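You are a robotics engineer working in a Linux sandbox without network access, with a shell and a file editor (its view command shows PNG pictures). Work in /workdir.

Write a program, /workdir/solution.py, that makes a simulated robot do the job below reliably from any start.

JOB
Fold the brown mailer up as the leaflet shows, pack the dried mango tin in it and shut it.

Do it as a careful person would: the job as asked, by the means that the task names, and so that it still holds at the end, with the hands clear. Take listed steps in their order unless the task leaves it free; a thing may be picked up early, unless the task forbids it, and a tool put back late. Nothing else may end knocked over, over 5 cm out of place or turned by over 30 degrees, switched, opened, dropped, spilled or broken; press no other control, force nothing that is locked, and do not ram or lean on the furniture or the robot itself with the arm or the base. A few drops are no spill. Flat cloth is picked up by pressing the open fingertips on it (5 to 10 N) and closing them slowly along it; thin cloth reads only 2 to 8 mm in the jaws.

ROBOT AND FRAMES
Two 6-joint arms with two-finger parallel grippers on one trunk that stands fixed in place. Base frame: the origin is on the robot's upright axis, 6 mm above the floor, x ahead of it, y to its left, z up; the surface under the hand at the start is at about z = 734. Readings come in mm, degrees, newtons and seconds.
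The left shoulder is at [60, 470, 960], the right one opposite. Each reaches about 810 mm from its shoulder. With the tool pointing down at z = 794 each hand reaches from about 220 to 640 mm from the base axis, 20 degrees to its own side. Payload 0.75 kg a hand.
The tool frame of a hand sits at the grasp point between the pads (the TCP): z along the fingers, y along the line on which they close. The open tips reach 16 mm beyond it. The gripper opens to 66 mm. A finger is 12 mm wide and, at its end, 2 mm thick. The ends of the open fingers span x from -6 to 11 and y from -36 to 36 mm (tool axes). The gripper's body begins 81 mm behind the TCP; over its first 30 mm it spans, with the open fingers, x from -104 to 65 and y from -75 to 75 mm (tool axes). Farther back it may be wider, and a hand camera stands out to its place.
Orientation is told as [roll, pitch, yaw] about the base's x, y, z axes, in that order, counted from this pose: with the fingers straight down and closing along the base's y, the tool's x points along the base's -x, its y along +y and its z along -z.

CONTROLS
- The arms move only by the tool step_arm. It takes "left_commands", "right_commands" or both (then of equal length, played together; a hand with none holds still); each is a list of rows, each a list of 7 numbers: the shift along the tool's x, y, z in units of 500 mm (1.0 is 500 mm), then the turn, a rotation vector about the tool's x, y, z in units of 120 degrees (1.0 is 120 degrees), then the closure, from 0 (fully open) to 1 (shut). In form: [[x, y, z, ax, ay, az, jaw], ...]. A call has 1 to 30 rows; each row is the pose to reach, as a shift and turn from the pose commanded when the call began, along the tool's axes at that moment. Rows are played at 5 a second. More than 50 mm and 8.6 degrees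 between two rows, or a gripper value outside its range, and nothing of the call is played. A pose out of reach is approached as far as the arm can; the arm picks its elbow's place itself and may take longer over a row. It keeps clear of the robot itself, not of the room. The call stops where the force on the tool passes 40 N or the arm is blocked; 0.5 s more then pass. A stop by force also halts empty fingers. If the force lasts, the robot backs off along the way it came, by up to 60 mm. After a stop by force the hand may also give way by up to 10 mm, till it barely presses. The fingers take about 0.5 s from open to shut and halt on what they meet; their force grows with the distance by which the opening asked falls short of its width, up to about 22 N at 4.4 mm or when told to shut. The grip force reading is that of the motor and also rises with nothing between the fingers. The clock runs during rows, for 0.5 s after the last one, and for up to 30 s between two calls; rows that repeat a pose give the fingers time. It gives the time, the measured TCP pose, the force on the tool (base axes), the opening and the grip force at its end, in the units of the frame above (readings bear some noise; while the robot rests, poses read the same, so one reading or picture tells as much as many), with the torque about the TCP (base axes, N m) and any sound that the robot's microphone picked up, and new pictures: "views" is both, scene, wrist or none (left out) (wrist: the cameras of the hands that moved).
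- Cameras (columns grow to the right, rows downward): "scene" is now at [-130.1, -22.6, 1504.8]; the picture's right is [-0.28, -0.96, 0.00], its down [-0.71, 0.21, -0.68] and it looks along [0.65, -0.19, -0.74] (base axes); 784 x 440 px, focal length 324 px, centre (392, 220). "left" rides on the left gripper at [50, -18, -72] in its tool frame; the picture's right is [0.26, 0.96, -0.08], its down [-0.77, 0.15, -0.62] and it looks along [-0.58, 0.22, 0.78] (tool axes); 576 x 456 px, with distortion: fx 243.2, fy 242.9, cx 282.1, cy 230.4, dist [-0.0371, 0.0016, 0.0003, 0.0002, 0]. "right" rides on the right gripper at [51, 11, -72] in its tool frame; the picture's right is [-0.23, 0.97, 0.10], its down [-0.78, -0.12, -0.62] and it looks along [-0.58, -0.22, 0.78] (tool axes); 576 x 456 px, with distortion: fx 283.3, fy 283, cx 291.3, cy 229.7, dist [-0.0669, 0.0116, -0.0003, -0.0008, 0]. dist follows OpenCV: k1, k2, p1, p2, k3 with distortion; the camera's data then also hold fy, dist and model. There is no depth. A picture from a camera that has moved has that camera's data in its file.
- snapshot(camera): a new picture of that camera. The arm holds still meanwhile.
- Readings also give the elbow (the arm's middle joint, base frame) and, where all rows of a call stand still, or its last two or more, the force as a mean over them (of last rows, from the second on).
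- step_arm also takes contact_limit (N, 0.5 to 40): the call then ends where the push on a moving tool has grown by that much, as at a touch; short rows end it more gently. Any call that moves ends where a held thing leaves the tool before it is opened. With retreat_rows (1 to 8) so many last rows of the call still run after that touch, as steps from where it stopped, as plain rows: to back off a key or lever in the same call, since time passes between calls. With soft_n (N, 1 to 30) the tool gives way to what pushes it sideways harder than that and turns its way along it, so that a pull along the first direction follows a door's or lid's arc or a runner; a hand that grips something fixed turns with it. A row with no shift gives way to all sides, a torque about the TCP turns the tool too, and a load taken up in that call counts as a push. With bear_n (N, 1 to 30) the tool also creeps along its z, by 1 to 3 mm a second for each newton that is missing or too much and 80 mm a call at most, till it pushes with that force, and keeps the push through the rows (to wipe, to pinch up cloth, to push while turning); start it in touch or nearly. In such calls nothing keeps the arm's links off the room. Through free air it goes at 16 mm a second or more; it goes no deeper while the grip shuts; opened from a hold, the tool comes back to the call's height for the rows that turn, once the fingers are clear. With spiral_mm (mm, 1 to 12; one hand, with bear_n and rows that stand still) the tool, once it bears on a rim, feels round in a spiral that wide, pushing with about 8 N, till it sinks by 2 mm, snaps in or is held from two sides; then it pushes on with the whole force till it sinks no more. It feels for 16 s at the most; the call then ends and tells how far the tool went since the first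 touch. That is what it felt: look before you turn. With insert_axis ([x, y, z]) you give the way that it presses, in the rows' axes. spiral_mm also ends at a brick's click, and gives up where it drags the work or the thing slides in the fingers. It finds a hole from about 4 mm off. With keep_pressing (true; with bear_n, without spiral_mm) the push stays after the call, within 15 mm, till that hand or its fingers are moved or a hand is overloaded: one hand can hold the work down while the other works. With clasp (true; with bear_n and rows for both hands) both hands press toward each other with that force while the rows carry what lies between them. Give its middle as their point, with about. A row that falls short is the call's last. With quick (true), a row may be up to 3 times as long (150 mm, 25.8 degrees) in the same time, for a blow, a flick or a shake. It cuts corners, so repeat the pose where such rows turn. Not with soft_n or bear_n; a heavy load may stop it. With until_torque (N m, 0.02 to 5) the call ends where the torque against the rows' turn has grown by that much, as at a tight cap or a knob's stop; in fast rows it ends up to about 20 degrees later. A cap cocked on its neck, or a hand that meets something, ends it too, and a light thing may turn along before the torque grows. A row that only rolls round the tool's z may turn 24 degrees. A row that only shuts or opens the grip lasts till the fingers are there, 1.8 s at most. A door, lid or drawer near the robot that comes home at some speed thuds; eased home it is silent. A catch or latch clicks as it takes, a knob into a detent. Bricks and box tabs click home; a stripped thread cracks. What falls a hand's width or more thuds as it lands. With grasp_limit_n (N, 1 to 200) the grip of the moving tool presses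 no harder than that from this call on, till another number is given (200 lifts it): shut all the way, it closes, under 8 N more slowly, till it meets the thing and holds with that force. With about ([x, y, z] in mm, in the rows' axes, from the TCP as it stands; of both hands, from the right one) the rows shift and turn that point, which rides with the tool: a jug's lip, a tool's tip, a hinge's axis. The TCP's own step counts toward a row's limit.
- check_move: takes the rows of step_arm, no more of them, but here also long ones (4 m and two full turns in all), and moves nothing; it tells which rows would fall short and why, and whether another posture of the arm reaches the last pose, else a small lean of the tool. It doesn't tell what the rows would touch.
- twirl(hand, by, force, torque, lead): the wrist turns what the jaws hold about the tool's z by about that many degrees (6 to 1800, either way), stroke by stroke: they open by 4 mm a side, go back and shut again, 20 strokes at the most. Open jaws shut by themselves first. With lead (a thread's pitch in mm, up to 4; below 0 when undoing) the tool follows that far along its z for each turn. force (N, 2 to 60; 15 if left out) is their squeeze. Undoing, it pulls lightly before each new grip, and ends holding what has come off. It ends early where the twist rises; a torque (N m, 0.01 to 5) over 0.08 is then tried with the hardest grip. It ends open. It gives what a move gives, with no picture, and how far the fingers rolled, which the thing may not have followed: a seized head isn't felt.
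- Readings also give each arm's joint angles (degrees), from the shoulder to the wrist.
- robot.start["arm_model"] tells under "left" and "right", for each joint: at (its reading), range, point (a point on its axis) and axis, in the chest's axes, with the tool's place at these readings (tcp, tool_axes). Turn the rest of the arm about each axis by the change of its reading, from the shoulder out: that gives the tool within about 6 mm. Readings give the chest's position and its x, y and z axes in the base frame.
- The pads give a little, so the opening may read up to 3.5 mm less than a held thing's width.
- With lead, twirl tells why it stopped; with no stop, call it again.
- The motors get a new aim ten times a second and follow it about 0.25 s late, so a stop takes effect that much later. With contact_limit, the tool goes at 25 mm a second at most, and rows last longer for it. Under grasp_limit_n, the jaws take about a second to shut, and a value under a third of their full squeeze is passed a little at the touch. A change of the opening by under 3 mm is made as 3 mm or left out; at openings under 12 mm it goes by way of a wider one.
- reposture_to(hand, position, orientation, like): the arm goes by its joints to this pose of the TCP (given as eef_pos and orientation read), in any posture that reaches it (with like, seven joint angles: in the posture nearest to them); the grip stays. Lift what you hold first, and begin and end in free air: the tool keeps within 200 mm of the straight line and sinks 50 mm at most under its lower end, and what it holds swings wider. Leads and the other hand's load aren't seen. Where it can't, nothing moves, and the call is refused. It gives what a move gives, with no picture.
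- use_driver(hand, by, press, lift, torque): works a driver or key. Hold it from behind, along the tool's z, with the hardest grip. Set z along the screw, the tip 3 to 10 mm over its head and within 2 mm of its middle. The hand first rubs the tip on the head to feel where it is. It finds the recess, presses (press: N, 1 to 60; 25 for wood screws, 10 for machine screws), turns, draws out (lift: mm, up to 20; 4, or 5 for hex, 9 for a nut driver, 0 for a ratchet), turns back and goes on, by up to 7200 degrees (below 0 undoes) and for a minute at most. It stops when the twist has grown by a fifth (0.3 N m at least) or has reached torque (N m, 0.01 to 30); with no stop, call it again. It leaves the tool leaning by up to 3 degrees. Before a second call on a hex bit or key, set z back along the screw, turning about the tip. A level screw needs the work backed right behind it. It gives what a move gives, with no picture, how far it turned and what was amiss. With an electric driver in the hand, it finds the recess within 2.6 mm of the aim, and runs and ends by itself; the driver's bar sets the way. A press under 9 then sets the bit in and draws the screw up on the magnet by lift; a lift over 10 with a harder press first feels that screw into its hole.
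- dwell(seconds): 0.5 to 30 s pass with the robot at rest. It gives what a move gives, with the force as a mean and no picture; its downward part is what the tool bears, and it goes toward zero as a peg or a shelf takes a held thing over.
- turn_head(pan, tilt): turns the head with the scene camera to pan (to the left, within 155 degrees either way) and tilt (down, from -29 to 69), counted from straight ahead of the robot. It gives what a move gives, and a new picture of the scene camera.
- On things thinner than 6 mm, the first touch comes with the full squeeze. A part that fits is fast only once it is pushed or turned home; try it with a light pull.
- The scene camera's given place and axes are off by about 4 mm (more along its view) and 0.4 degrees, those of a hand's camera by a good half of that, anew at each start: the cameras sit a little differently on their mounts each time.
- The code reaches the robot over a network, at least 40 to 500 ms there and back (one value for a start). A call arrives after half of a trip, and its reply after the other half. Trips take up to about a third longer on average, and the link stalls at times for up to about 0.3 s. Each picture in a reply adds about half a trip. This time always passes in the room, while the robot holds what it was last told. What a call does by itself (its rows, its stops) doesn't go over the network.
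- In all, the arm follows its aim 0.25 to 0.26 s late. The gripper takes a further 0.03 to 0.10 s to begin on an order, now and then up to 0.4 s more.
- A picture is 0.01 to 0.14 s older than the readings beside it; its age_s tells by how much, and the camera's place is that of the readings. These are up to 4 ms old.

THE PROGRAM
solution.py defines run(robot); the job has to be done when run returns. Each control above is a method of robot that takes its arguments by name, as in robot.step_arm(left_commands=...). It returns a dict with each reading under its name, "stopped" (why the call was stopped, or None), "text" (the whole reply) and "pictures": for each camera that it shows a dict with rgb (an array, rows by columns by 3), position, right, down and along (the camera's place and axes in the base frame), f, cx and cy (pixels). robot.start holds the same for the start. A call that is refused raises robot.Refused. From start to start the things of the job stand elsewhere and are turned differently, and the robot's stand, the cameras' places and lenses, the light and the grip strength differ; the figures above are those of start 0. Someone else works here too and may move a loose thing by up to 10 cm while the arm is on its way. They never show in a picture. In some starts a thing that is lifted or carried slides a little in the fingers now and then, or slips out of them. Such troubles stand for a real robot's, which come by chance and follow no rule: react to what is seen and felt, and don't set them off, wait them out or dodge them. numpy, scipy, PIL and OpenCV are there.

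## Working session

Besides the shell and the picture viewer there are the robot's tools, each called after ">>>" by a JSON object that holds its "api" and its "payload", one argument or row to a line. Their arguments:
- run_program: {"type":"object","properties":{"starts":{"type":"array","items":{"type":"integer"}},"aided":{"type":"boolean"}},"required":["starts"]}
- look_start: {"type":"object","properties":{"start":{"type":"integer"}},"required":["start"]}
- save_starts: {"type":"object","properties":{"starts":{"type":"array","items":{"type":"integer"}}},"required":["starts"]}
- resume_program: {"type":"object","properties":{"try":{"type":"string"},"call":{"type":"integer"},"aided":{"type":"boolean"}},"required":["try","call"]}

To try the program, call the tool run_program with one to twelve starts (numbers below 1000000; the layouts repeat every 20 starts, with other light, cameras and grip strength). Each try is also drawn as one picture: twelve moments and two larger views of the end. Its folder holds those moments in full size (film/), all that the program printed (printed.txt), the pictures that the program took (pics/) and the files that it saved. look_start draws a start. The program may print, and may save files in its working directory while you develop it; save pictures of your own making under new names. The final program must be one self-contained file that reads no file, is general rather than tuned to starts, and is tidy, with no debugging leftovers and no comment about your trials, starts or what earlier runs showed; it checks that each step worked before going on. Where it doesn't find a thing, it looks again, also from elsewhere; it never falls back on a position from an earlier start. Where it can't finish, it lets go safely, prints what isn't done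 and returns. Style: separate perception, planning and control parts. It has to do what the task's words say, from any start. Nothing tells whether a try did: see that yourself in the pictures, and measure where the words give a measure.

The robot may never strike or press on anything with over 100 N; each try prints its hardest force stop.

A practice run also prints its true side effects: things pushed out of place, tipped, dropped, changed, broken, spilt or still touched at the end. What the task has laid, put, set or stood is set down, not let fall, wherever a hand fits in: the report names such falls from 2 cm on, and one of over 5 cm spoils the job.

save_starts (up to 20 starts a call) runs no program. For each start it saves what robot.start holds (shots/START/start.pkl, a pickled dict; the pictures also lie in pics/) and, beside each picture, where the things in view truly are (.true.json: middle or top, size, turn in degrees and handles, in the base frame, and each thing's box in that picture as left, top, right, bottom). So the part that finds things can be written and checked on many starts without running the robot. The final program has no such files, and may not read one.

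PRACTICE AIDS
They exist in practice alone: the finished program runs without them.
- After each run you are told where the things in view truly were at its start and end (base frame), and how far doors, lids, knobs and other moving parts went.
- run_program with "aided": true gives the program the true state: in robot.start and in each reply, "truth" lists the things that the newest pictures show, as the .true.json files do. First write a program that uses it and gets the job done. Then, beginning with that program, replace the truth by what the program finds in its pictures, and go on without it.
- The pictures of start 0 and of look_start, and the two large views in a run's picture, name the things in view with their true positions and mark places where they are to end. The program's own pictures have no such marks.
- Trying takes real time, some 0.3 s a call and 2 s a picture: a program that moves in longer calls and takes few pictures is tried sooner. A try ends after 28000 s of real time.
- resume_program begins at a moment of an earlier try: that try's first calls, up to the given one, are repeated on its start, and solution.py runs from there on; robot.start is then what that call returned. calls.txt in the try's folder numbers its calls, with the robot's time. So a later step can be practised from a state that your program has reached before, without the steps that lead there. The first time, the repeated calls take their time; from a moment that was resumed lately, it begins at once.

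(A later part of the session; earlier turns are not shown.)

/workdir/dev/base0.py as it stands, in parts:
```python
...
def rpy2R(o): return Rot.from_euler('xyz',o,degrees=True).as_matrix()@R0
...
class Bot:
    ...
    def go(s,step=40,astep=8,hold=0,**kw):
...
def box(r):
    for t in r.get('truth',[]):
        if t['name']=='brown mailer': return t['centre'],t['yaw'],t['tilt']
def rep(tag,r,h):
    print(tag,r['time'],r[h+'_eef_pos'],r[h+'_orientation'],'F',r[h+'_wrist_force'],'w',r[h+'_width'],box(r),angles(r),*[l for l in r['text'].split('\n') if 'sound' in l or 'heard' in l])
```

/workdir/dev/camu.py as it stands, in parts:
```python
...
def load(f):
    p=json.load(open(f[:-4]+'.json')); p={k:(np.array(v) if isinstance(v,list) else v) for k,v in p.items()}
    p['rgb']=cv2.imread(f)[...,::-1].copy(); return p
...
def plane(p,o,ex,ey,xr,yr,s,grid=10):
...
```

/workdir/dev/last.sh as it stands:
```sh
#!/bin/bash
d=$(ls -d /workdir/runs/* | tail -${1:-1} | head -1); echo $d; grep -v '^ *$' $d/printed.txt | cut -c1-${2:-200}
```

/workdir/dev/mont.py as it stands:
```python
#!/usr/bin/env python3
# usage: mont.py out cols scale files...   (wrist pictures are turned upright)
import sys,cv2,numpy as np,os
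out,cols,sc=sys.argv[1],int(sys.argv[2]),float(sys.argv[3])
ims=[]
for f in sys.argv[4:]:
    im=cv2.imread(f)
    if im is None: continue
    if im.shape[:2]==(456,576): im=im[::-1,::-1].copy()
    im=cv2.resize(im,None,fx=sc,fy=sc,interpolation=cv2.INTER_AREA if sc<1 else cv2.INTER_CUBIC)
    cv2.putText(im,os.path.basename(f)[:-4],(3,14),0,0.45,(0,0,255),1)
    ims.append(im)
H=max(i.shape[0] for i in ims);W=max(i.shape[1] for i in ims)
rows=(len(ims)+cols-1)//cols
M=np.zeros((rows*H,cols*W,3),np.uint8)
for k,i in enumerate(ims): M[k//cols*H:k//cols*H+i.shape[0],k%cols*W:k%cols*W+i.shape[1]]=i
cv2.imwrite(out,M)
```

>>> {"api": "run_program", "payload": {
  "starts": [2],
  "aided": true
}}

```text
start 2: the program ran to its end; ended at 53 s after 26 calls; force stops 0; side effects: mailer is still touched; picture: runs/005_start2/film.png
truly, at the start (base frame, mm): brown mailer middle [327.0, 132.0, 751.0], turned -92.0 degrees; dried mango tin middle [304.0, -140.0, 766.0], turned 36.0 degrees; brown mailer inside top [331.0, 131.0, 752.0], turned -92.0 degrees; brown mailer right inner wall middle [320.0, -45.0, 751.0], turned to 0.0 degrees (shut 90.0, open 0.0); brown mailer right wall top middle [321.0, -16.0, 751.0], turned to 0.0 degrees (shut 90.0, open 0.0); brown mailer right outer wall middle [322.0, 14.0, 751.0], turned to -0.0 degrees (shut 90.0, open 0.0); brown mailer right back ear middle [404.0, 16.0, 751.0], turned to 0.0 degrees (shut 90.0, open 0.0); brown mailer right front ear middle [241.0, 22.0, 751.0], turned to -0.0 degrees (shut 90.0, open 0.0); brown mailer right lid wing middle [489.0, 27.0, 751.0], turned to 0.0 degrees (shut 90.0, open 0.0); brown mailer left outer wall middle [331.0, 249.0, 751.0], turned to -0.0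 degrees (shut 90.0, open 0.0); brown mailer left back ear middle [412.0, 241.0, 751.0], turned to 0.0 degrees (shut 90.0, open 0.0); brown mailer left wall top middle [332.0, 279.0, 751.0], turned to 0.0 degrees (shut 90.0, open 0.0); brown mailer left inner wall middle [333.0, 308.0, 751.0], turned to 0.0 degrees (shut 90.0, open 0.0); brown mailer back wall middle [410.0, 129.0, 751.0], turned to -0.0 degrees (shut 90.0, open 0.0); brown mailer left front ear middle [249.0, 247.0, 751.0], turned to -0.0 degrees (shut 90.0, open 0.0); brown mailer front wall middle [244.0, 135.0, 751.0], turned to 0.0 degrees (shut 90.0, open 0.0)
truly, at the end (base frame, mm): brown mailer middle [329.0, 134.0, 751.0], turned -92.0 degrees; dried mango tin middle [304.0, -140.0, 766.0], turned 36.0 degrees; brown mailer inside top [333.0, 134.0, 752.0], turned -92.0 degrees; brown mailer front wall middle [247.0, 138.0, 751.0], turned to 0.0 degrees (shut 90.0, open 0.0); brown mailer back wall middle [412.0, 131.0, 751.0], turned to 0.0 degrees (shut 90.0, open 0.0); brown mailer right outer wall middle [325.0, 17.0, 751.0], turned to 0.0 degrees (shut 90.0, open 0.0); brown mailer right front ear middle [243.0, 25.0, 751.0], turned to 0.0 degrees (shut 90.0, open 0.0); brown mailer right back ear middle [407.0, 19.0, 751.0], turned to 0.0 degrees (shut 90.0, open 0.0); brown mailer right wall top middle [324.0, -13.0, 751.0], turned to -0.0 degrees (shut 90.0, open 0.0); brown mailer left outer wall middle [334.0, 252.0, 751.0], turned to 0.2 degrees (shut 90.0, open 0.0); brown mailer left inner wall middle [336.0, 311.0, 752.0], turned to 3.3 degrees (shut 90.0, open 0.0); brown mailer right inner wall middle [323.0, -42.0, 751.0], turned to -0.0 degrees (shut 90.0, open 0.0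); brown mailer left wall top middle [335.0, 282.0, 751.0], turned to -1.5 degrees (shut 90.0, open 0.0); brown mailer left front ear middle [252.0, 250.0, 751.0], turned to 0.0 degrees (shut 90.0, open 0.0); brown mailer left back ear middle [415.0, 243.0, 751.0], turned to 0.0 degrees (shut 90.0, open 0.0); brown mailer lid middle [494.0, 128.0, 751.0], turned to -0.0 degrees (shut 90.0, open 0.0)
truly, parts that move: brown mailer right inner wall turns from 90 (shut) to 0 (open) degrees: 0 at the start, 0 to 0 on the way, -0 at the end; brown mailer right wall top turns from 90 (shut) to 0 (open) degrees: 0 at the start, 0 to 0 on the way, -0 at the end; brown mailer right outer wall turns from 90 (shut) to 0 (open) degrees: -0 at the start, -0 to 0.1 on the way, 0 at the end; brown mailer right back ear turns from 90 (shut) to 0 (open) degrees: 0 at the start, 0 to 0 on the way, 0 at the end; brown mailer right front ear turns from 90 (shut) to 0 (open) degrees: -0 at the start, -0 to -0 on the way, 0 at the end; brown mailer right lid wing turns from 90 (shut) to 0 (open) degrees: 0 at the start, 0 to 0 on the way, 0 at the end; brown mailer left outer wall turns from 90 (shut) to 0 (open) degrees: -0 at the start, -0 to 0.2 on the way, 0.2 at the end; brown mailer left back ear turns from 90 (shut) to 0 (open) degrees: 0 at the start, 0 to 0 on the way, 0 at the end
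```

```bash
/workdir/dev/last.sh
```

```text
/workdir/runs/005_start2
R775 4.3 [326.8, 99.0, 777.8] [-0.2, -29.7, 69.9] F [-2.1, -4.6, 2.5] w 0.0 ([327.0, 132.0, 751.0], -92.0, 0) 
R770 5.1 [327.1, 99.6, 774.7] [-0.3, -30.0, 70.0] F [-1.2, -2.0, 2.8] w 0.0 ([327.0, 132.0, 751.0], -92.0, 0) 
R765 5.8 [327.2, 99.9, 771.0] [-0.3, -30.1, 70.0] F [-3.0, -6.7, 8.2] w 0.0 ([327.0, 132.0, 751.0], -92.0, 0) 
R760 6.5 [327.9, 101.5, 770.7] [-0.3, -30.6, 70.0] F [-4.3, -9.9, 10.8] w 0.0 ([328.0, 134.0, 751.0], -92.0, 0) 
R755 7.3 [329.0, 103.8, 770.5] [-0.4, -31.0, 70.0] F [-5.0, -8.7, 12.9] w 0.0 ([329.0, 136.0, 751.0], -92.0, 0) 
dw 10.8 [329.0, 103.8, 770.5] [-0.4, -31.0, 70.0] F [-5.1, -9.3, 12.1] w 0.0 ([329.0, 136.0, 751.0], -92.0, 0) 
L 13.0 [338.3, 347.4, 766.8] [-0.3, -0.5, 0.1] F [1.9, -0.9, 3.7] w 0.0 ([329.0, 136.0, 751.0], -92.0, 0) 
push334 14.5 [334.7, 336.1, 766.3] [-0.2, -0.2, 0.3] F [-3.3, 4.0, 2.3] w 0.0 ([329.0, 136.0, 751.0], -92.0, 0) 
push330 15.3 [334.9, 336.1, 766.0] [0.0, 0.0, 0.5] F [-3.8, 6.9, 2.9] w 0.0 ([329.0, 136.0, 751.0], -92.0, 0) 
push326 16.0 [335.1, 336.0, 766.0] [0.3, 0.2, 0.7] F [-5.7, 10.2, 6.8] w 0.0 ([329.0, 136.0, 751.0], -92.0, 0) 
push322 16.8 [335.5, 335.8, 766.0] [0.5, 0.5, 0.9] F [-8.0, 14.5, 10.0] w 0.0 ([329.0, 136.0, 751.0], -92.0, 0) 
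push318 17.5 [335.8, 335.6, 765.9] [0.7, 0.6, 1.0] F [-7.9, 15.7, 12.8] w 0.0 ([329.0, 136.0, 751.0], -92.0, 0) 
lift3 18.5 [336.5, 334.8, 766.4] [0.8, 0.7, 1.3] F [-0.1, 11.9, -1.6] w 0.0 ([329.0, 135.0, 751.0], -92.0, 0) 
lift6 19.4 [335.9, 334.1, 767.8] [1.0, 1.0, 1.4] F [1.0, 10.7, 0.1] w 0.0 ([329.0, 134.0, 751.0], -92.0, 0) liw=1 lwt=1
lift10 20.6 [335.9, 333.3, 774.7] [1.0, 1.1, 1.3] F [1.9, 11.0, -5.4] w 0.0 ([329.0, 134.0, 751.0], -92.0, 0) liw=5 lwt=4
lift20 22.4 [335.9, 328.0, 791.8] [1.0, 0.9, 1.3] F [0.3, 10.1, -1.7] w 0.0 ([329.0, 134.0, 751.0], -92.0, 0) liw=14 lwt=14
lift30 24.1 [332.9, 307.4, 807.7] [0.4, 0.6, 0.0] F [-0.2, 0.2, -5.7] w 0.0 ([329.0, 134.0, 751.0], -92.0, 0) liw=3 lwt=-2
lift45 26.5 [332.5, 292.5, 826.8] [0.5, 0.7, 0.1] F [0.7, 0.1, -4.9] w 0.0 ([329.0, 134.0, 751.0], -92.0, 0) liw=3 lwt=-2
lift60 28.8 [332.3, 272.8, 841.4] [0.6, 0.7, 0.1] F [-0.1, -0.2, -5.0] w 0.0 ([329.0, 134.0, 751.0], -92.0, 0) lwt=-2 liw=3
lift75 31.2 [333.5, 248.8, 856.1] [0.1, 0.0, 0.1] F [-2.4, 2.8, -1.4] w 0.0 ([329.0, 134.0, 751.0], -92.0, 0) lwt=-2 liw=3
lift90 33.6 [334.4, 224.1, 861.3] [-0.1, -0.2, 0.2] F [-3.7, 4.7, 1.1] w 0.0 ([329.0, 134.0, 751.0], -92.0, 0) lwt=-2 liw=3
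lift100 35.4 [334.0, 208.0, 859.4] [0.0, -0.2, 0.2] F [-4.2, 4.0, 0.6] w 0.0 ([329.0, 134.0, 751.0], -92.0, 0) lwt=-2 liw=3
off 38.5 [335.7, 321.2, 897.9] [0.1, 0.1, 0.1] F [3.6, -2.7, -0.9] w 0.0 ([329.0, 134.0, 751.0], -92.0, 0) liw=3 lwt=-2
dw 42.2 [329.7, 103.6, 770.4] [-0.4, -31.1, 70.0] F [-4.8, -9.6, 11.3] w 0.0 ([329.0, 134.0, 751.0], -92.0, 0) liw=3 lwt=-2
dw 52.7 [329.7, 103.7, 770.4] [-0.4, -31.1, 70.0] F [-3.5, -8.8, 12.0] w 0.0 ([329.0, 134.0, 751.0], -92.0, 0) liw=3 lwt=-2
```

```bash
cd /workdir && cat >> dev/base0.py <<'E'
def unit(v): v=np.array(v,float); return v/np.linalg.norm(v)
def frame(z,y):
    z=unit(z); y=unit(np.array(y)-z*np.dot(y,z)); return np.stack([np.cross(y,z),y,z],1)
TIP=np.array([2.,0,16])
def boxframe(r):
    c,yaw,_=box(r); return np.array(c)-[0,0,1.5],Rot.from_euler('z',yaw,degrees=True).as_matrix()
def sd(a): return np.sin(np.radians(a))
def cd(a): return np.cos(np.radians(a))
E
cat dev/base0.py > solution.py; cat >> solution.py <<'E'
def run(robot):
    b=Bot(robot); o,B=boxframe(robot.start)
    def T(p,R,j=1): R=B@R; return (o+B@np.array(p,float)-R@TIP,R,j)
    RL=frame([0,-sd(25),-cd(25)],[1,0,0])
    RR=frame([0,sd(40),-cd(40)],[0,1,0])
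    u=-35
    r=b.go(left=T([0,35,60],RL),right=T([u,-122,60],RR))
    r=b.go(left=T([0,35,-12],RL),right=T([u,-122,-3],RR),step=8); rep('L',r,'left')
    r=b.go(right=T([u,-102,-2],RR),step=4,views='wrist'); rep('push',r,'right')
    def arc(a,rad): return [u,-56.5-rad*cd(a),rad*sd(a)]
    for a in (10,20,30,40,50,60):
        r=b.go(right=T(arc(a,45),RR),step=3); rep('lift%d'%a,r,'right')
    r=b.go(right=T(arc(60,80),RR),step=6); rep('off',r,'right')
    r=b.go(right=T(arc(5,75),RR),step=12,views='both'); rep('off',r,'right')
    r=b.go(right=T(arc(10,45),RR),step=12); rep('in',r,'right')
    for a in (60,90,110,130,150):
        for c in range(30,a+1,10): r=b.go(right=T(arc(c,40),RR),step=6)
        rep('to%d'%a,r,'right')
        for c in range(a-30,25,-30): r=b.go(right=T(arc(c,40),RR),step=8)
        rep('back',r,'right')
        r=robot.dwell(seconds=4); rep('dw',r,'right')
    r=robot.dwell(seconds=20); rep('dw',r,'right')
    print(' '*2500)
E
```

```text
(no output)
```

>>> {"api": "run_program", "payload": {
  "starts": [5],
  "aided": true
}}

```text
start 5: the program ran to its end; ended at 144 s after 74 calls; force stops 0; side effects: mailer is still touched; picture: runs/006_start5/film.png
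truly, at the start (base frame, mm): brown mailer middle [377.0, 143.0, 748.0], turned -20.0 degrees; dried mango tin middle [458.0, -100.0, 763.0], turned -47.0 degrees; brown mailer inside top [378.0, 147.0, 749.0], turned -20.0 degrees; brown mailer lid middle [432.0, 298.0, 748.0], turned to -0.0 degrees (shut 90.0, open 0.0); brown mailer tuck flap middle [458.0, 371.0, 748.0], turned to -0.0 degrees (shut 90.0, open 0.0); brown mailer left lid wing middle [340.0, 332.0, 748.0], turned to 0.0 degrees (shut 90.0, open 0.0); brown mailer back wall middle [405.0, 221.0, 748.0], turned to -0.0 degrees (shut 90.0, open 0.0); brown mailer right lid wing middle [526.0, 266.0, 748.0], turned to 0.0 degrees (shut 90.0, open 0.0); brown mailer left back ear middle [299.0, 257.0, 748.0], turned to 0.0 degrees (shut 90.0, open 0.0); brown mailer right back ear middle [510.0, 182.0, 748.0], turned to 0.0 degrees (shut 90.0, open 0.0); brown mailer left outer wall middle [266.0, 182.0, 748.0], turned to -0.0 degrees (shut 90.0, open 0.0); brown mailer right outer wall middle [488.0, 103.0, 748.0], turned to -0.0 degrees (shut 90.0, open 0.0); brown mailer left wall top middle [238.0, 192.0, 748.0], turned to -0.0 degrees (shut 90.0, open 0.0); brown mailer front wall middle [349.0, 65.0, 748.0], turned to 0.0 degrees (shut 90.0, open 0.0); brown mailer right wall top middle [516.0, 93.0, 748.0], turned to 0.0 degrees (shut 90.0, open 0.0); brown mailer left inner wall middle [211.0, 202.0, 748.0], turned to -0.0 degrees (shut 90.0, open 0.0)
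truly, at the end (base frame, mm): brown mailer middle [380.0, 140.0, 748.0], turned -20.0 degrees; dried mango tin middle [458.0, -100.0, 763.0], turned -47.0 degrees; brown mailer inside top [382.0, 143.0, 749.0], turned -20.0 degrees; brown mailer front wall middle [352.0, 62.0, 748.0], turned to -0.0 degrees (shut 90.0, open 0.0); brown mailer back wall middle [408.0, 218.0, 748.0], turned to 0.0 degrees (shut 90.0, open 0.0); brown mailer left front ear middle [247.0, 100.0, 748.0], turned to 0.0 degrees (shut 90.0, open 0.0); brown mailer right back ear middle [513.0, 179.0, 748.0], turned to 0.0 degrees (shut 90.0, open 0.0); brown mailer right outer wall middle [491.0, 100.0, 748.0], turned to 0.0 degrees (shut 90.0, open 0.0); brown mailer lid middle [435.0, 294.0, 748.0], turned to -0.0 degrees (shut 90.0, open 0.0); brown mailer left back ear middle [302.0, 254.0, 748.0], turned to 0.0 degrees (shut 90.0, open 0.0); brown mailer left outer wall middle [270.0, 179.0, 748.0], turned to 0.0 degrees (shut 90.0, open 0.0); brown mailer right front ear middle [458.0, 25.0, 748.0], turned to -0.0 degrees (shut 90.0, open 0.0); brown mailer right wall top middle [519.0, 90.0, 748.0], turned to -0.0 degrees (shut 90.0, open 0.0); brown mailer right lid wing middle [529.0, 262.0, 748.0], turned to 0.0 degrees (shut 90.0, open 0.0); brown mailer left wall top middle [241.0, 189.0, 748.0], turned to -0.0 degrees (shut 90.0, open 0.0); brown mailer left lid wing middle [343.0, 329.0, 748.0], turned to 0.0 degrees (shut 90.0, open 0.0)
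truly, parts that move: brown mailer lid turns from 90 (shut) to 0 (open) degrees: -0 at the start, -0 to -0 on the way, -0 at the end; brown mailer tuck flap turns from 90 (shut) to 0 (open) degrees: -0 at the start, -0 to -0 on the way, -0 at the end; brown mailer left lid wing turns from 90 (shut) to 0 (open) degrees: 0 at the start, 0 to 0 on the way, 0 at the end; brown mailer back wall turns from 90 (shut) to 0 (open) degrees: -0 at the start, -0 to -0 on the way, 0 at the end; brown mailer right lid wing turns from 90 (shut) to 0 (open) degrees: 0 at the start, 0 to 0 on the way, 0 at the end; brown mailer left back ear turns from 90 (shut) to 0 (open) degrees: 0 at the start, 0 to 0 on the way, 0 at the end; brown mailer right back ear turns from 90 (shut) to 0 (open) degrees: 0 at the start, 0 to 0 on the way, 0 at the end; brown mailer left outer wall turns from 90 (shut) to 0 (open) degrees: -0 at the start, -0 to -0 on the way, 0 at the end
```

```bash
/workdir/dev/last.sh
```

```text
/workdir/runs/006_start5
L 6.4 [395.2, 178.9, 765.9] [1.2, -25.5, -110.4] F [-6.8, 9.0, 24.7] w 0.0 ([379.0, 141.0, 748.0], -20.0, 0) 
push 8.5 [306.9, 48.1, 760.6] [40.5, 0.2, -20.1] F [-1.4, -3.3, 4.3] w 0.0 ([379.0, 141.0, 748.0], -20.0, 0) 
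lift10 10.3 [307.3, 46.1, 758.9] [39.3, 0.1, -20.4] F [-1.3, -0.2, -1.8] w 0.0 ([379.0, 141.0, 748.0], -20.0, 0) 
lift20 11.9 [306.7, 45.8, 760.8] [38.8, 0.1, -20.2] F [-0.2, 1.1, -3.2] w 0.0 ([379.0, 141.0, 748.0], -20.0, 0) 
lift30 13.4 [308.4, 48.9, 767.7] [38.7, 0.1, -20.3] F [-0.8, -0.2, -4.8] w 0.0 ([379.0, 141.0, 748.0], -20.0, 0) 
lift40 14.8 [310.4, 53.6, 774.0] [38.7, 0.1, -20.2] F [-0.2, 0.8, -4.3] w 0.0 ([379.0, 141.0, 748.0], -20.0, 0) 
lift50 16.3 [312.0, 59.0, 779.6] [38.8, 0.1, -20.2] F [-0.5, -0.4, -3.5] w 0.0 ([379.0, 141.0, 748.0], -20.0, 0) 
lift60 17.8 [314.8, 67.0, 788.2] [39.2, 0.1, -20.2] F [-1.7, -2.7, -3.6] w 0.0 ([379.0, 141.0, 748.0], -20.0, 0) 
off 19.9 [307.7, 54.8, 819.3] [39.5, 0.0, -19.9] F [3.7, 5.8, -5.1] w 0.0 ([379.0, 141.0, 748.0], -20.0, 0) 
off 22.0 [299.8, 24.8, 772.7] [40.6, -0.6, -19.2] F [-1.2, 0.8, 1.8] w 0.0 ([379.0, 141.0, 748.0], -20.0, 0) 
in 24.2 [308.8, 49.6, 769.1] [40.1, 0.3, -20.3] F [-2.1, -2.0, 2.5] w 0.0 ([379.0, 141.0, 748.0], -20.0, 0) 
to60 29.7 [317.1, 70.7, 791.9] [39.8, 0.1, -20.2] F [-3.1, -4.7, 1.9] w 0.0 ([379.0, 141.0, 748.0], -20.0, 0) 
back 31.3 [311.0, 61.2, 780.2] [40.1, 0.0, -19.7] F [1.5, 2.3, -0.2] w 0.0 ([379.0, 141.0, 748.0], -20.0, 0) 
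dw 36.1 [310.9, 61.1, 780.1] [40.1, 0.2, -19.8] F [2.1, 1.8, -0.3] w 0.0 ([379.0, 140.0, 748.0], -20.0, 0) 
to90 44.8 [324.3, 90.3, 800.8] [40.1, 0.0, -20.2] F [-3.7, -6.4, 1.9] w 0.0 ([379.0, 140.0, 748.0], -20.0, 0) 
back 47.8 [310.0, 57.3, 767.9] [38.8, 0.2, -19.6] F [3.3, 6.0, -3.4] w 0.0 ([379.0, 140.0, 748.0], -20.0, 0) 
dw 52.6 [310.0, 57.3, 768.0] [38.9, 0.3, -19.8] F [3.6, 5.7, -5.8] w 0.0 ([379.0, 140.0, 748.0], -20.0, 0) 
to110 64.0 [328.8, 103.4, 799.1] [40.1, 0.1, -20.2] F [-3.6, -8.0, 1.1] w 0.0 ([379.0, 140.0, 748.0], -20.0, 0) 
back 67.1 [311.9, 66.3, 779.1] [38.8, 0.2, -19.7] F [3.8, 6.7, -4.6] w 0.0 ([380.0, 140.0, 748.0], -20.0, 0) 
dw 71.9 [311.8, 66.2, 779.1] [38.8, 0.3, -19.8] F [3.2, 7.2, -4.5] w 0.0 ([380.0, 140.0, 748.0], -20.0, 0) 
to130 86.1 [333.3, 114.5, 791.6] [40.0, 0.1, -20.2] F [-4.6, -6.7, 1.8] w 0.0 ([380.0, 140.0, 748.0], -20.0, 0) 
back 90.6 [309.3, 61.7, 773.4] [38.9, 0.2, -19.7] F [2.7, 5.5, -4.6] w 0.0 ([380.0, 140.0, 748.0], -20.0, 0) 
dw 95.5 [309.2, 61.6, 773.5] [38.9, 0.3, -19.8] F [3.4, 6.6, -5.3] w 0.0 ([380.0, 140.0, 748.0], -20.0, 0) 
to150 112.4 [336.0, 121.7, 781.6] [40.0, 0.0, -20.2] F [-3.1, -7.6, 2.2] w 0.0 ([380.0, 140.0, 748.0], -20.0, 0) 
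back 118.6 [308.6, 57.4, 768.8] [39.0, 0.3, -19.8] F [3.2, 4.8, -5.1] w 0.0 ([380.0, 140.0, 748.0], -20.0, 0) 
dw 123.4 [308.6, 57.4, 768.8] [39.0, 0.3, -19.8] F [4.0, 5.3, -4.9] w 0.0 ([380.0, 140.0, 748.0], -20.0, 0) 
dw 144.3 [308.6, 57.4, 768.8] [39.0, 0.3, -19.8] F [4.0, 5.1, -3.6] w 0.0 ([380.0, 140.0, 748.0], -20.0, 0) 
```

```bash
cd /workdir/runs/006_start5/pics; ls *.png | tr '\n' ' '; ../../../dev/mont.py /tmp/a.png 3 0.8 00[1-9]_right.png ../../005_start2/pics/01?_left.png; cd /workdir; ls -l --time-style=full-iso runs/*/solution.py runs/*/film.png runs/*/pics/000_left.png | awk '{print $7,$9}'
```

```text
000_left.png 000_right.png 000_scene.png 004_right.png 014_right.png 014_scene.png 00:00:00.000000000 runs/002_start1/pics/000_left.png
00:00:00.000000000 runs/003_start0/film.png
00:00:00.000000000 runs/003_start0/pics/000_left.png
00:19:38.274571890 runs/003_start0/solution.py
00:00:00.000000000 runs/004_start2/film.png
00:00:00.000000000 runs/004_start2/pics/000_left.png
00:21:11.870476835 runs/004_start2/solution.py
00:00:00.000000000 runs/005_start2/film.png
00:00:00.000000000 runs/005_start2/pics/000_left.png
00:28:36.322688521 runs/005_start2/solution.py
00:00:00.000000000 runs/006_start5/film.png
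00:00:00.000000000 runs/006_start5/pics/000_left.png
00:31:09.359330832 runs/006_start5/solution.py
```

View /tmp/a.png

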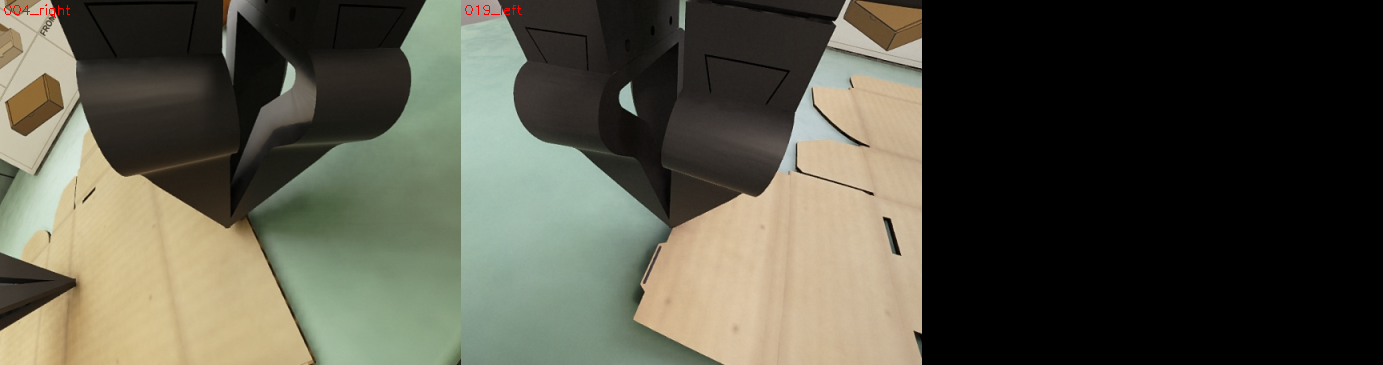

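```bash
cd /workdir && cat > dev/kin0.py <<'E'
SIDE={'left':-1,'right':1}
SHOULDER={'left':np.array([60.1,470,959.9]),'right':np.array([60.1,-470,959.9])}
UP=np.hypot(60,300); UPA=np.degrees(np.arctan2(60,300)); FORE=300.; HAND=199.7
QLO=np.array([-175,-104,2,-175,-105,-175.]); QHI=np.array([175,70,178,175,126,175.])
def rz(a): c,s=cd(a),sd(a); return np.array([[c,-s,0],[s,c,0],[0,0,1]])
def ry(a): c,s=cd(a),sd(a); return np.array([[c,0,s],[0,1,0],[-s,0,c]])
def fk(h,q):
    s=SIDE[h]; A=rz(s*q[0]); F=A@ry(q[1]+q[2]); R=F@rz(s*q[3])@ry(q[4])@rz(s*q[5])
    return SHOULDER[h]+A@ry(q[1])@[60,0,300]+F[:,2]*FORE+R[:,2]*HAND,R
def ik(h,p,R):
    s=SIDE[h]; w=p-R[:,2]*HAND-SHOULDER[h]; d=np.linalg.norm(w)
    if d>UP+FORE-1: return None
    q1=np.degrees(np.arctan2(w[1],w[0])); t=np.degrees(np.arctan2(np.hypot(*w[:2]),w[2]))
    a=np.degrees(np.arccos((UP**2+d*d-FORE**2)/(2*UP*d))); b=np.degrees(np.arccos((FORE**2+d*d-UP**2)/(2*FORE*d)))
    W=(rz(q1)@ry(t+b)).T@R
    return np.array([s*q1,t-a-UPA,a+b+UPA,s*np.degrees(np.arctan2(W[1,2],W[0,2])),np.degrees(np.arccos(W[2,2])),s*np.degrees(np.arctan2(W[2,1],-W[2,0]))])
def q6(r,h): return np.delete(np.array(r[h+'_joint angles'],float),2)
E
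cat dev/base0.py dev/kin0.py > solution.py; cat >> solution.py <<'E'
def run(robot):
    b=Bot(robot); o,B=boxframe(robot.start)
    rng=np.random.default_rng(int(o[0])); log=[]
    def rec(r,h):
        log.append(dict(h=h,cmd=dict(b.cmd),r={k:v for k,v in r.items() if k!='pictures'},pic=r['pictures'].get(h)))
    rec(robot.start,'scene')
    park={'left':([250,520,1000],rpy2R([0,0,0]),0),'right':([300,-400,1000],rpy2R([0,0,0]),0)}
    for h,g in(('left','right'),('right','left')):
        rec(b.go(**{g:park[g]},step=49),g)
        n=0
        while n<16:
            aim=o+B@[rng.uniform(-120,120),rng.uniform(-60,200),0]
            w=aim-SHOULDER[h]; az=np.degrees(np.arctan2(w[1],w[0]))
            R=rz(az)@rpy2R([rng.uniform(-25,25),rng.uniform(-45,15),0])@rz(rng.uniform(-110,110))
            look=R@[-.55,0,.83]
            if look[2]>-.65: continue
            cam=aim-look*rng.uniform(150,290); p=cam-R@[50,0,-72]
            q=ik(h,p,R)
            if q is None or p[2]<o[2]+60 or p[0]>520 or p[0]<270 or q[1]>66 or q[2]<25 or q[4]<15 or abs(q[3])>90 or abs(q[5])>150: continue
            if np.degrees(Rot.from_matrix(b.cmd[h][1].T@R).magnitude())>90: continue
            rec(b.go(**{h:(p,R,0)},step=45,astep=8.5,hold=1,views='wrist'),h); n+=1
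        rec(b.go(**{h:(b.cmd[h][0]*[1,1,0]+[0,0,950],b.cmd[h][1],0)}),h) if ik(h,b.cmd[h][0]*[1,1,0]+[0,0,950],b.cmd[h][1]) is not None else 0
    pickle.dump(log,open('log.pkl','wb'))
    print(' '*2500)
E
```

```text
(no output)
```

>>> {"api": "run_program", "payload": {
  "starts": [4,19,22],
  "aided": true
}}

```text
start 4: the program ran to its end; ended at 78 s after 35 calls; force stops 0; side effects: none; picture: runs/007_start4/film.png
truly, at the start (base frame, mm): brown mailer middle [394.0, -13.0, 743.0], turned -46.0 degrees; dried mango tin middle [306.0, -250.0, 759.0], turned 32.0 degrees; brown mailer inside top [396.0, -11.0, 745.0], turned -46.0 degrees; brown mailer left outer wall middle [311.0, 71.0, 743.0], turned to -0.0 degrees (shut 90.0, open 0.0); brown mailer left wall top middle [291.0, 92.0, 743.0], turned to 0.0 degrees (shut 90.0, open 0.0); brown mailer left front ear middle [257.0, 10.0, 743.0], turned to -0.0 degrees (shut 90.0, open 0.0); brown mailer left back ear middle [374.0, 124.0, 743.0], turned to 0.0 degrees (shut 90.0, open 0.0); brown mailer left inner wall middle [270.0, 113.0, 743.0], turned to 0.0 degrees (shut 90.0, open 0.0); brown mailer front wall middle [334.0, -71.0, 743.0], turned to 0.0 degrees (shut 90.0, open 0.0); brown mailer back wall middle [453.0, 45.0, 743.0], turned to -0.0 degrees (shut 90.0, open 0.0); brown mailer left lid wing middle [443.0, 173.0, 743.0], turned to 0.0 degrees (shut 90.0, open 0.0); brown mailer lid middle [511.0, 102.0, 743.0], turned to -0.0 degrees (shut 90.0, open 0.0); brown mailer right outer wall middle [476.0, -97.0, 743.0], turned to -0.0 degrees (shut 90.0, open 0.0); brown mailer right front ear middle [414.0, -151.0, 743.0], turned to -0.0 degrees (shut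 90.0, open 0.0); brown mailer right back ear middle [530.0, -36.0, 743.0], turned to 0.0 degrees (shut 90.0, open 0.0); brown mailer right wall top middle [497.0, -119.0, 743.0], turned to 0.0 degrees (shut 90.0, open 0.0)
truly, at the end (base frame, mm): brown mailer middle [394.0, -13.0, 743.0], turned -46.0 degrees; dried mango tin middle [306.0, -250.0, 759.0], turned 32.0 degrees; brown mailer inside top [396.0, -11.0, 745.0], turned -46.0 degrees; brown mailer left outer wall middle [311.0, 71.0, 743.0], turned to -0.0 degrees (shut 90.0, open 0.0); brown mailer left back ear middle [374.0, 124.0, 743.0], turned to 0.0 degrees (shut 90.0, open 0.0); brown mailer left wall top middle [291.0, 92.0, 743.0], turned to 0.0 degrees (shut 90.0, open 0.0); brown mailer back wall middle [453.0, 45.0, 743.0], turned to -0.0 degrees (shut 90.0, open 0.0); brown mailer left inner wall middle [270.0, 113.0, 743.0], turned to 0.0 degrees (shut 90.0, open 0.0); brown mailer left front ear middle [257.0, 10.0, 743.0], turned to -0.0 degrees (shut 90.0, open 0.0); brown mailer left lid wing middle [443.0, 173.0, 743.0], turned to 0.0 degrees (shut 90.0, open 0.0); brown mailer front wall middle [334.0, -71.0, 743.0], turned to 0.0 degrees (shut 90.0, open 0.0); brown mailer lid middle [511.0, 102.0, 743.0], turned to -0.0 degrees (shut 90.0, open 0.0); brown mailer right back ear middle [530.0, -36.0, 743.0], turned to 0.0 degrees (shut 90.0, open 0.0); brown mailer right outer wall middle [476.0, -97.0, 743.0], turned to -0.0 degrees (shut 90.0, open 0.0); brown mailer right lid wing middle [581.0, 32.0, 743.0], turned to 0.0 degrees (shut 90.0, open 0.0); brown mailer right front ear middle [414.0, -151.0, 743.0], turned to -0.0 degrees (shut 90.0, open 0.0)
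truly, parts that move: brown mailer left outer wall turns from 90 (shut) to 0 (open) degrees: -0 at the start, -0 to -0 on the way, -0 at the end; brown mailer left wall top turns from 90 (shut) to 0 (open) degrees: 0 at the start, 0 to 0 on the way, 0 at the end; brown mailer left front ear turns from 90 (shut) to 0 (open) degrees: -0 at the start, -0 to -0 on the way, -0 at the end; brown mailer left back ear turns from 90 (shut) to 0 (open) degrees: 0 at the start, 0 to 0 on the way, 0 at the end; brown mailer left inner wall turns from 90 (shut) to 0 (open) degrees: 0 at the start, 0 to 0 on the way, 0 at the end; brown mailer front wall turns from 90 (shut) to 0 (open) degrees: 0 at the start, 0 to 0 on the way, 0 at the end; brown mailer back wall turns from 90 (shut) to 0 (open) degrees: -0 at the start, -0 to -0 on the way, -0 at the end; brown mailer left lid wing turns from 90 (shut) to 0 (open) degrees: 0 at the start, 0 to 0 on the way, 0 at the end

start 19: the program ran to its end; ended at 74 s after 36 calls; force stops 0; side effects: none; picture: runs/007_start19/film.png
truly, at the start (base frame, mm): brown mailer middle [380.0, 24.0, 747.0], turned -120.0 degrees; dried mango tin middle [444.0, -235.0, 762.0], turned 61.0 degrees; brown mailer inside top [384.0, 22.0, 748.0], turned -120.0 degrees; brown mailer front wall middle [309.0, 65.0, 747.0], turned to -0.0 degrees (shut 90.0, open 0.0); brown mailer left front ear middle [366.0, 161.0, 747.0], turned to -0.0 degrees (shut 90.0, open 0.0); brown mailer left outer wall middle [439.0, 125.0, 747.0], turned to -0.0 degrees (shut 90.0, open 0.0); brown mailer left wall top middle [454.0, 151.0, 747.0], turned to 0.0 degrees (shut 90.0, open 0.0); brown mailer right inner wall middle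 [292.0, -130.0, 747.0], turned to 0.0 degrees (shut 90.0, open 0.0); brown mailer left inner wall middle [469.0, 177.0, 747.0], turned to 0.0 degrees (shut 90.0, open 0.0); brown mailer right wall top middle [307.0, -104.0, 747.0], turned to 0.0 degrees (shut 90.0, open 0.0); brown mailer right front ear middle [254.0, -33.0, 747.0], turned to -0.0 degrees (shut 90.0, open 0.0); brown mailer right outer wall middle [322.0, -78.0, 747.0], turned to -0.0 degrees (shut 90.0, open 0.0); brown mailer right back ear middle [395.0, -114.0, 747.0], turned to 0.0 degrees (shut 90.0, open 0.0); brown mailer back wall middle [453.0, -18.0, 747.0], turned to -0.0 degrees (shut 90.0, open 0.0); brown mailer left back ear middle [507.0, 80.0, 747.0], turned to 0.0 degrees (shut 90.0, open 0.0); brown mailer right lid wing middle [475.0, -145.0, 747.0], turned to 0.0 degrees (shut 90.0, open 0.0)
truly, at the end (base frame, mm): brown mailer middle [380.0, 24.0, 747.0], turned -120.0 degrees; dried mango tin middle [444.0, -235.0, 762.0], turned 61.0 degrees; brown mailer inside top [384.0, 22.0, 748.0], turned -120.0 degrees; brown mailer right wall top middle [307.0, -104.0, 747.0], turned to 0.0 degrees (shut 90.0, open 0.0); brown mailer right inner wall middle [292.0, -130.0, 747.0], turned to 0.0 degrees (shut 90.0, open 0.0); brown mailer right outer wall middle [322.0, -78.0, 747.0], turned to -0.0 degrees (shut 90.0, open 0.0); brown mailer right back ear middle [395.0, -114.0, 747.0], turned to 0.0 degrees (shut 90.0, open 0.0); brown mailer right front ear middle [254.0, -33.0, 747.0], turned to -0.0 degrees (shut 90.0, open 0.0); brown mailer right lid wing middle [475.0, -145.0, 747.0], turned to 0.0 degrees (shut 90.0, open 0.0); brown mailer back wall middle [453.0,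 -18.0, 747.0], turned to -0.0 degrees (shut 90.0, open 0.0); brown mailer front wall middle [309.0, 65.0, 747.0], turned to -0.0 degrees (shut 90.0, open 0.0); brown mailer lid middle [523.0, -59.0, 747.0], turned to -0.0 degrees (shut 90.0, open 0.0); brown mailer left outer wall middle [439.0, 125.0, 747.0], turned to -0.0 degrees (shut 90.0, open 0.0); brown mailer tuck flap middle [590.0, -97.0, 747.0], turned to -0.0 degrees (shut 90.0, open 0.0); brown mailer left back ear middle [507.0, 80.0, 747.0], turned to 0.0 degrees (shut 90.0, open 0.0); brown mailer left front ear middle [366.0, 161.0, 747.0], turned to -0.0 degrees (shut 90.0, open 0.0)
truly, parts that move: brown mailer front wall turns from 90 (shut) to 0 (open) degrees: -0 at the start, -0 to -0 on the way, -0 at the end; brown mailer left front ear turns from 90 (shut) to 0 (open) degrees: -0 at the start, -0 to -0 on the way, -0 at the end; brown mailer left outer wall turns from 90 (shut) to 0 (open) degrees: -0 at the start, -0 to -0 on the way, -0 at the end; brown mailer left wall top turns from 90 (shut) to 0 (open) degrees: 0 at the start, 0 to 0 on the way, 0 at the end; brown mailer right inner wall turns from 90 (shut) to 0 (open) degrees: 0 at the start, 0 to 0 on the way, 0 at the end; brown mailer left inner wall turns from 90 (shut) to 0 (open) degrees: 0 at the start, 0 to 0 on the way, 0 at the end; brown mailer right wall top turns from 90 (shut) to 0 (open) degrees: 0 at the start, 0 to 0 on the way, 0 at the end; brown mailer right front ear turns from 90 (shut) to 0 (open) degrees: -0 at the start, -0 to -0 on the way, -0 at the end

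start 22: the program ran to its end; ended at 80 s after 36 calls; force stops 0; side effects: none; picture: runs/007_start22/film.png
truly, at the start (base frame, mm): brown mailer middle [327.0, 132.0, 742.0], turned -92.0 degrees; dried mango tin middle [304.0, -140.0, 758.0], turned 36.0 degrees; brown mailer inside top [331.0, 131.0, 744.0], turned -92.0 degrees; brown mailer left inner wall middle [333.0, 308.0, 742.0], turned to 0.0 degrees (shut 90.0, open 0.0); brown mailer left back ear middle [412.0, 241.0, 742.0], turned to 0.0 degrees (shut 90.0, open 0.0); brown mailer left wall top middle [332.0, 279.0, 742.0], turned to 0.0 degrees (shut 90.0, open 0.0); brown mailer left outer wall middle [331.0, 249.0, 742.0], turned to -0.0 degrees (shut 90.0, open 0.0); brown mailer left lid wing middle [496.0, 224.0, 742.0], turned to 0.0 degrees (shut 90.0, open 0.0); brown mailer right inner wall middle [320.0, -45.0, 742.0], turned to 0.0 degrees (shut 90.0, open 0.0); brown mailer right wall top middle [321.0, -16.0, 742.0], turned to 0.0 degrees (shut 90.0, open 0.0); brown mailer left front ear middle [249.0, 247.0, 742.0], turned to -0.0 degrees (shut 90.0, open 0.0); brown mailer right outer wall middle [322.0, 14.0, 742.0], turned to -0.0 degrees (shut 90.0, open 0.0); brown mailer right back ear middle [404.0, 17.0, 742.0], turned to 0.0 degrees (shut 90.0, open 0.0); brown mailer back wall middle [410.0, 129.0, 742.0], turned to -0.0 degrees (shut 90.0, open 0.0); brown mailer right front ear middle [241.0, 23.0, 742.0], turned to -0.0 degrees (shut 90.0, open 0.0); brown mailer lid middle [491.0, 126.0, 742.0], turned to -0.0 degrees (shut 90.0, open 0.0)
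truly, at the end (base frame, mm): brown mailer middle [327.0, 132.0, 742.0], turned -92.0 degrees; dried mango tin middle [304.0, -140.0, 758.0], turned 36.0 degrees; brown mailer inside top [331.0, 131.0, 744.0], turned -92.0 degrees; brown mailer right back ear middle [404.0, 17.0, 742.0], turned to 0.0 degrees (shut 90.0, open 0.0); brown mailer right lid wing middle [489.0, 27.0, 742.0], turned to 0.0 degrees (shut 90.0, open 0.0); brown mailer right outer wall middle [322.0, 14.0, 742.0], turned to -0.0 degrees (shut 90.0, open 0.0); brown mailer right wall top middle [321.0, -16.0, 742.0], turned to 0.0 degrees (shut 90.0, open 0.0); brown mailer back wall middle [410.0, 129.0, 742.0], turned to -0.0 degrees (shut 90.0, open 0.0); brown mailer lid middle [491.0, 126.0, 742.0], turned to -0.0 degrees (shut 90.0, open 0.0); brown mailer right inner wall middle [320.0, -45.0, 742.0], turned to 0.0 degrees (shut 90.0, open 0.0); brown mailer tuck flap middle [569.0, 123.0, 742.0], turned to -0.0 degrees (shut 90.0, open 0.0); brown mailer right front ear middle [241.0, 23.0, 742.0], turned to -0.0 degrees (shut 90.0, open 0.0); brown mailer left lid wing middle [496.0, 224.0, 742.0], turned to 0.0 degrees (shut 90.0, open 0.0); brown mailer front wall middle [244.0, 135.0, 742.0], turned to 0.0 degrees (shut 90.0, open 0.0); brown mailer left back ear middle [412.0, 241.0, 742.0], turned to 0.0 degrees (shut 90.0, open 0.0); leaflet middle [755.0, 43.0, 873.0], turned -98.0 degrees
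truly, parts that move: brown mailer left inner wall turns from 90 (shut) to 0 (open) degrees: 0 at the start, 0 to 0 on the way, 0 at the end; brown mailer left back ear turns from 90 (shut) to 0 (open) degrees: 0 at the start, 0 to 0 on the way, 0 at the end; brown mailer left wall top turns from 90 (shut) to 0 (open) degrees: 0 at the start, 0 to 0 on the way, 0 at the end; brown mailer left outer wall turns from 90 (shut) to 0 (open) degrees: -0 at the start, -0 to -0 on the way, -0 at the end; brown mailer left lid wing turns from 90 (shut) to 0 (open) degrees: 0 at the start, 0 to 0 on the way, 0 at the end; brown mailer right inner wall turns from 90 (shut) to 0 (open) degrees: 0 at the start, 0 to 0 on the way, 0 at the end; brown mailer right wall top turns from 90 (shut) to 0 (open) degrees: 0 at the start, 0 to 0 on the way, 0 at the end; brown mailer left front ear turns from 90 (shut) to 0 (open) degrees: -0 at the start, -0 to -0 on the way, -0 at the end
```

```bash
cd /workdir; for i in 1 2 3; do dev/last.sh $i; done; ls -la runs/*start19
```

```text
/workdir/runs/007_start4
/workdir/runs/007_start22
/workdir/runs/007_start19
total 27248
drwxr-xr-x  4 agent agent     4096 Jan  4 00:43 .
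drwxr-xr-x 10 agent agent     4096 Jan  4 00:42 ..
-rw-r--r--  1 agent agent      671 Jan  1  1970 calls.txt
drwxr-xr-x  2 agent agent     4096 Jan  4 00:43 film
-rw-r--r--  1 agent agent  1404622 Jan  1  1970 film.png
-rw-r--r--  1 agent agent 26462407 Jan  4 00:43 log.pkl
drwxr-xr-x  2 agent agent     4096 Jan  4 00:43 pics
-rw-r--r--  1 agent agent     2501 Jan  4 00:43 printed.txt
-rw-r--r--  1 agent agent     5179 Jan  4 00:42 solution.py
```

```bash
cd /workdir/dev; df -h . | tail -1; cat > t1.py <<'E'
exec(open('base0.py').read()); exec(open('kin0.py').read())
from camu import *
np.set_printoptions(precision=2,suppress=True,linewidth=200)
E=[];ims=[]
for s in (4,19,22):
    L=pickle.load(open(f'../runs/007_start{s}/log.pkl','rb'))
    for e in L[1:]:
        h=e['h'];r=e['r'];q=q6(r,h);p,R=fk(h,q)
        E.append([*(p-r[h+'_eef_pos']),*np.degrees(Rot.from_matrix(R@rpy2R(r[h+'_orientation']).T).as_rotvec())])
print(np.mean(E,0),np.std(E,0))
# mean top view over starts
acc=[]
for s in range(20):
    d=pickle.load(open(f'../shots/{s}/start.pkl','rb'))
    T={t['name']:t for t in json.load(open(f'../shots/{s}/pics/000_scene.true.json'))['things']}
    m=T['brown mailer'];a=m['yaw']
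    im=plane(d['pictures']['scene'],np.array(m['centre'])+[0,0,1.5],[cd(a),sd(a),0],[-sd(a),cd(a),0],(-220,220),(-130,290),2,0).astype('f4')
    acc.append(np.log(im[...,2]+5)-np.log(im[...,1]+5))
ref=acc[5]; out=[]
for g in acc:
    try:
        _,W=cv2.findTransformECC(ref,g,np.eye(2,3,dtype='f4'),cv2.MOTION_EUCLIDEAN); out.append(cv2.warpAffine(g,W,g.shape[::-1],flags=cv2.WARP_INVERSE_MAP|1))
    except Exception as e: pass
g=np.median(out,0); g=cv2.normalize(g,None,0,255,cv2.NORM_MINMAX).astype('u1')
L=pickle.load(open(f'../runs/007_start22/log.pkl','rb')); o,B=boxframe(L[0]['r'])
ims=[plane(e['pic'],o+[0,0,3],B[:,0],B[:,1],(-220,220),(-130,290),.5,0) for e in L[1:] if e['pic']]
M=np.vstack([np.hstack(ims[k*8:k*8+8]) for k in range(4)])
cv2.imwrite('/tmp/a.png',M); cv2.imwrite('/tmp/g.png',g)
E
python3 t1.py
```

```text
/dev/vda        252G  1.6G   80G   2% /
[ 0.25 -0.01 -0.27  0.01  0.01 -0.  ] [0.27 0.36 0.37 0.06 0.06 0.06]
```

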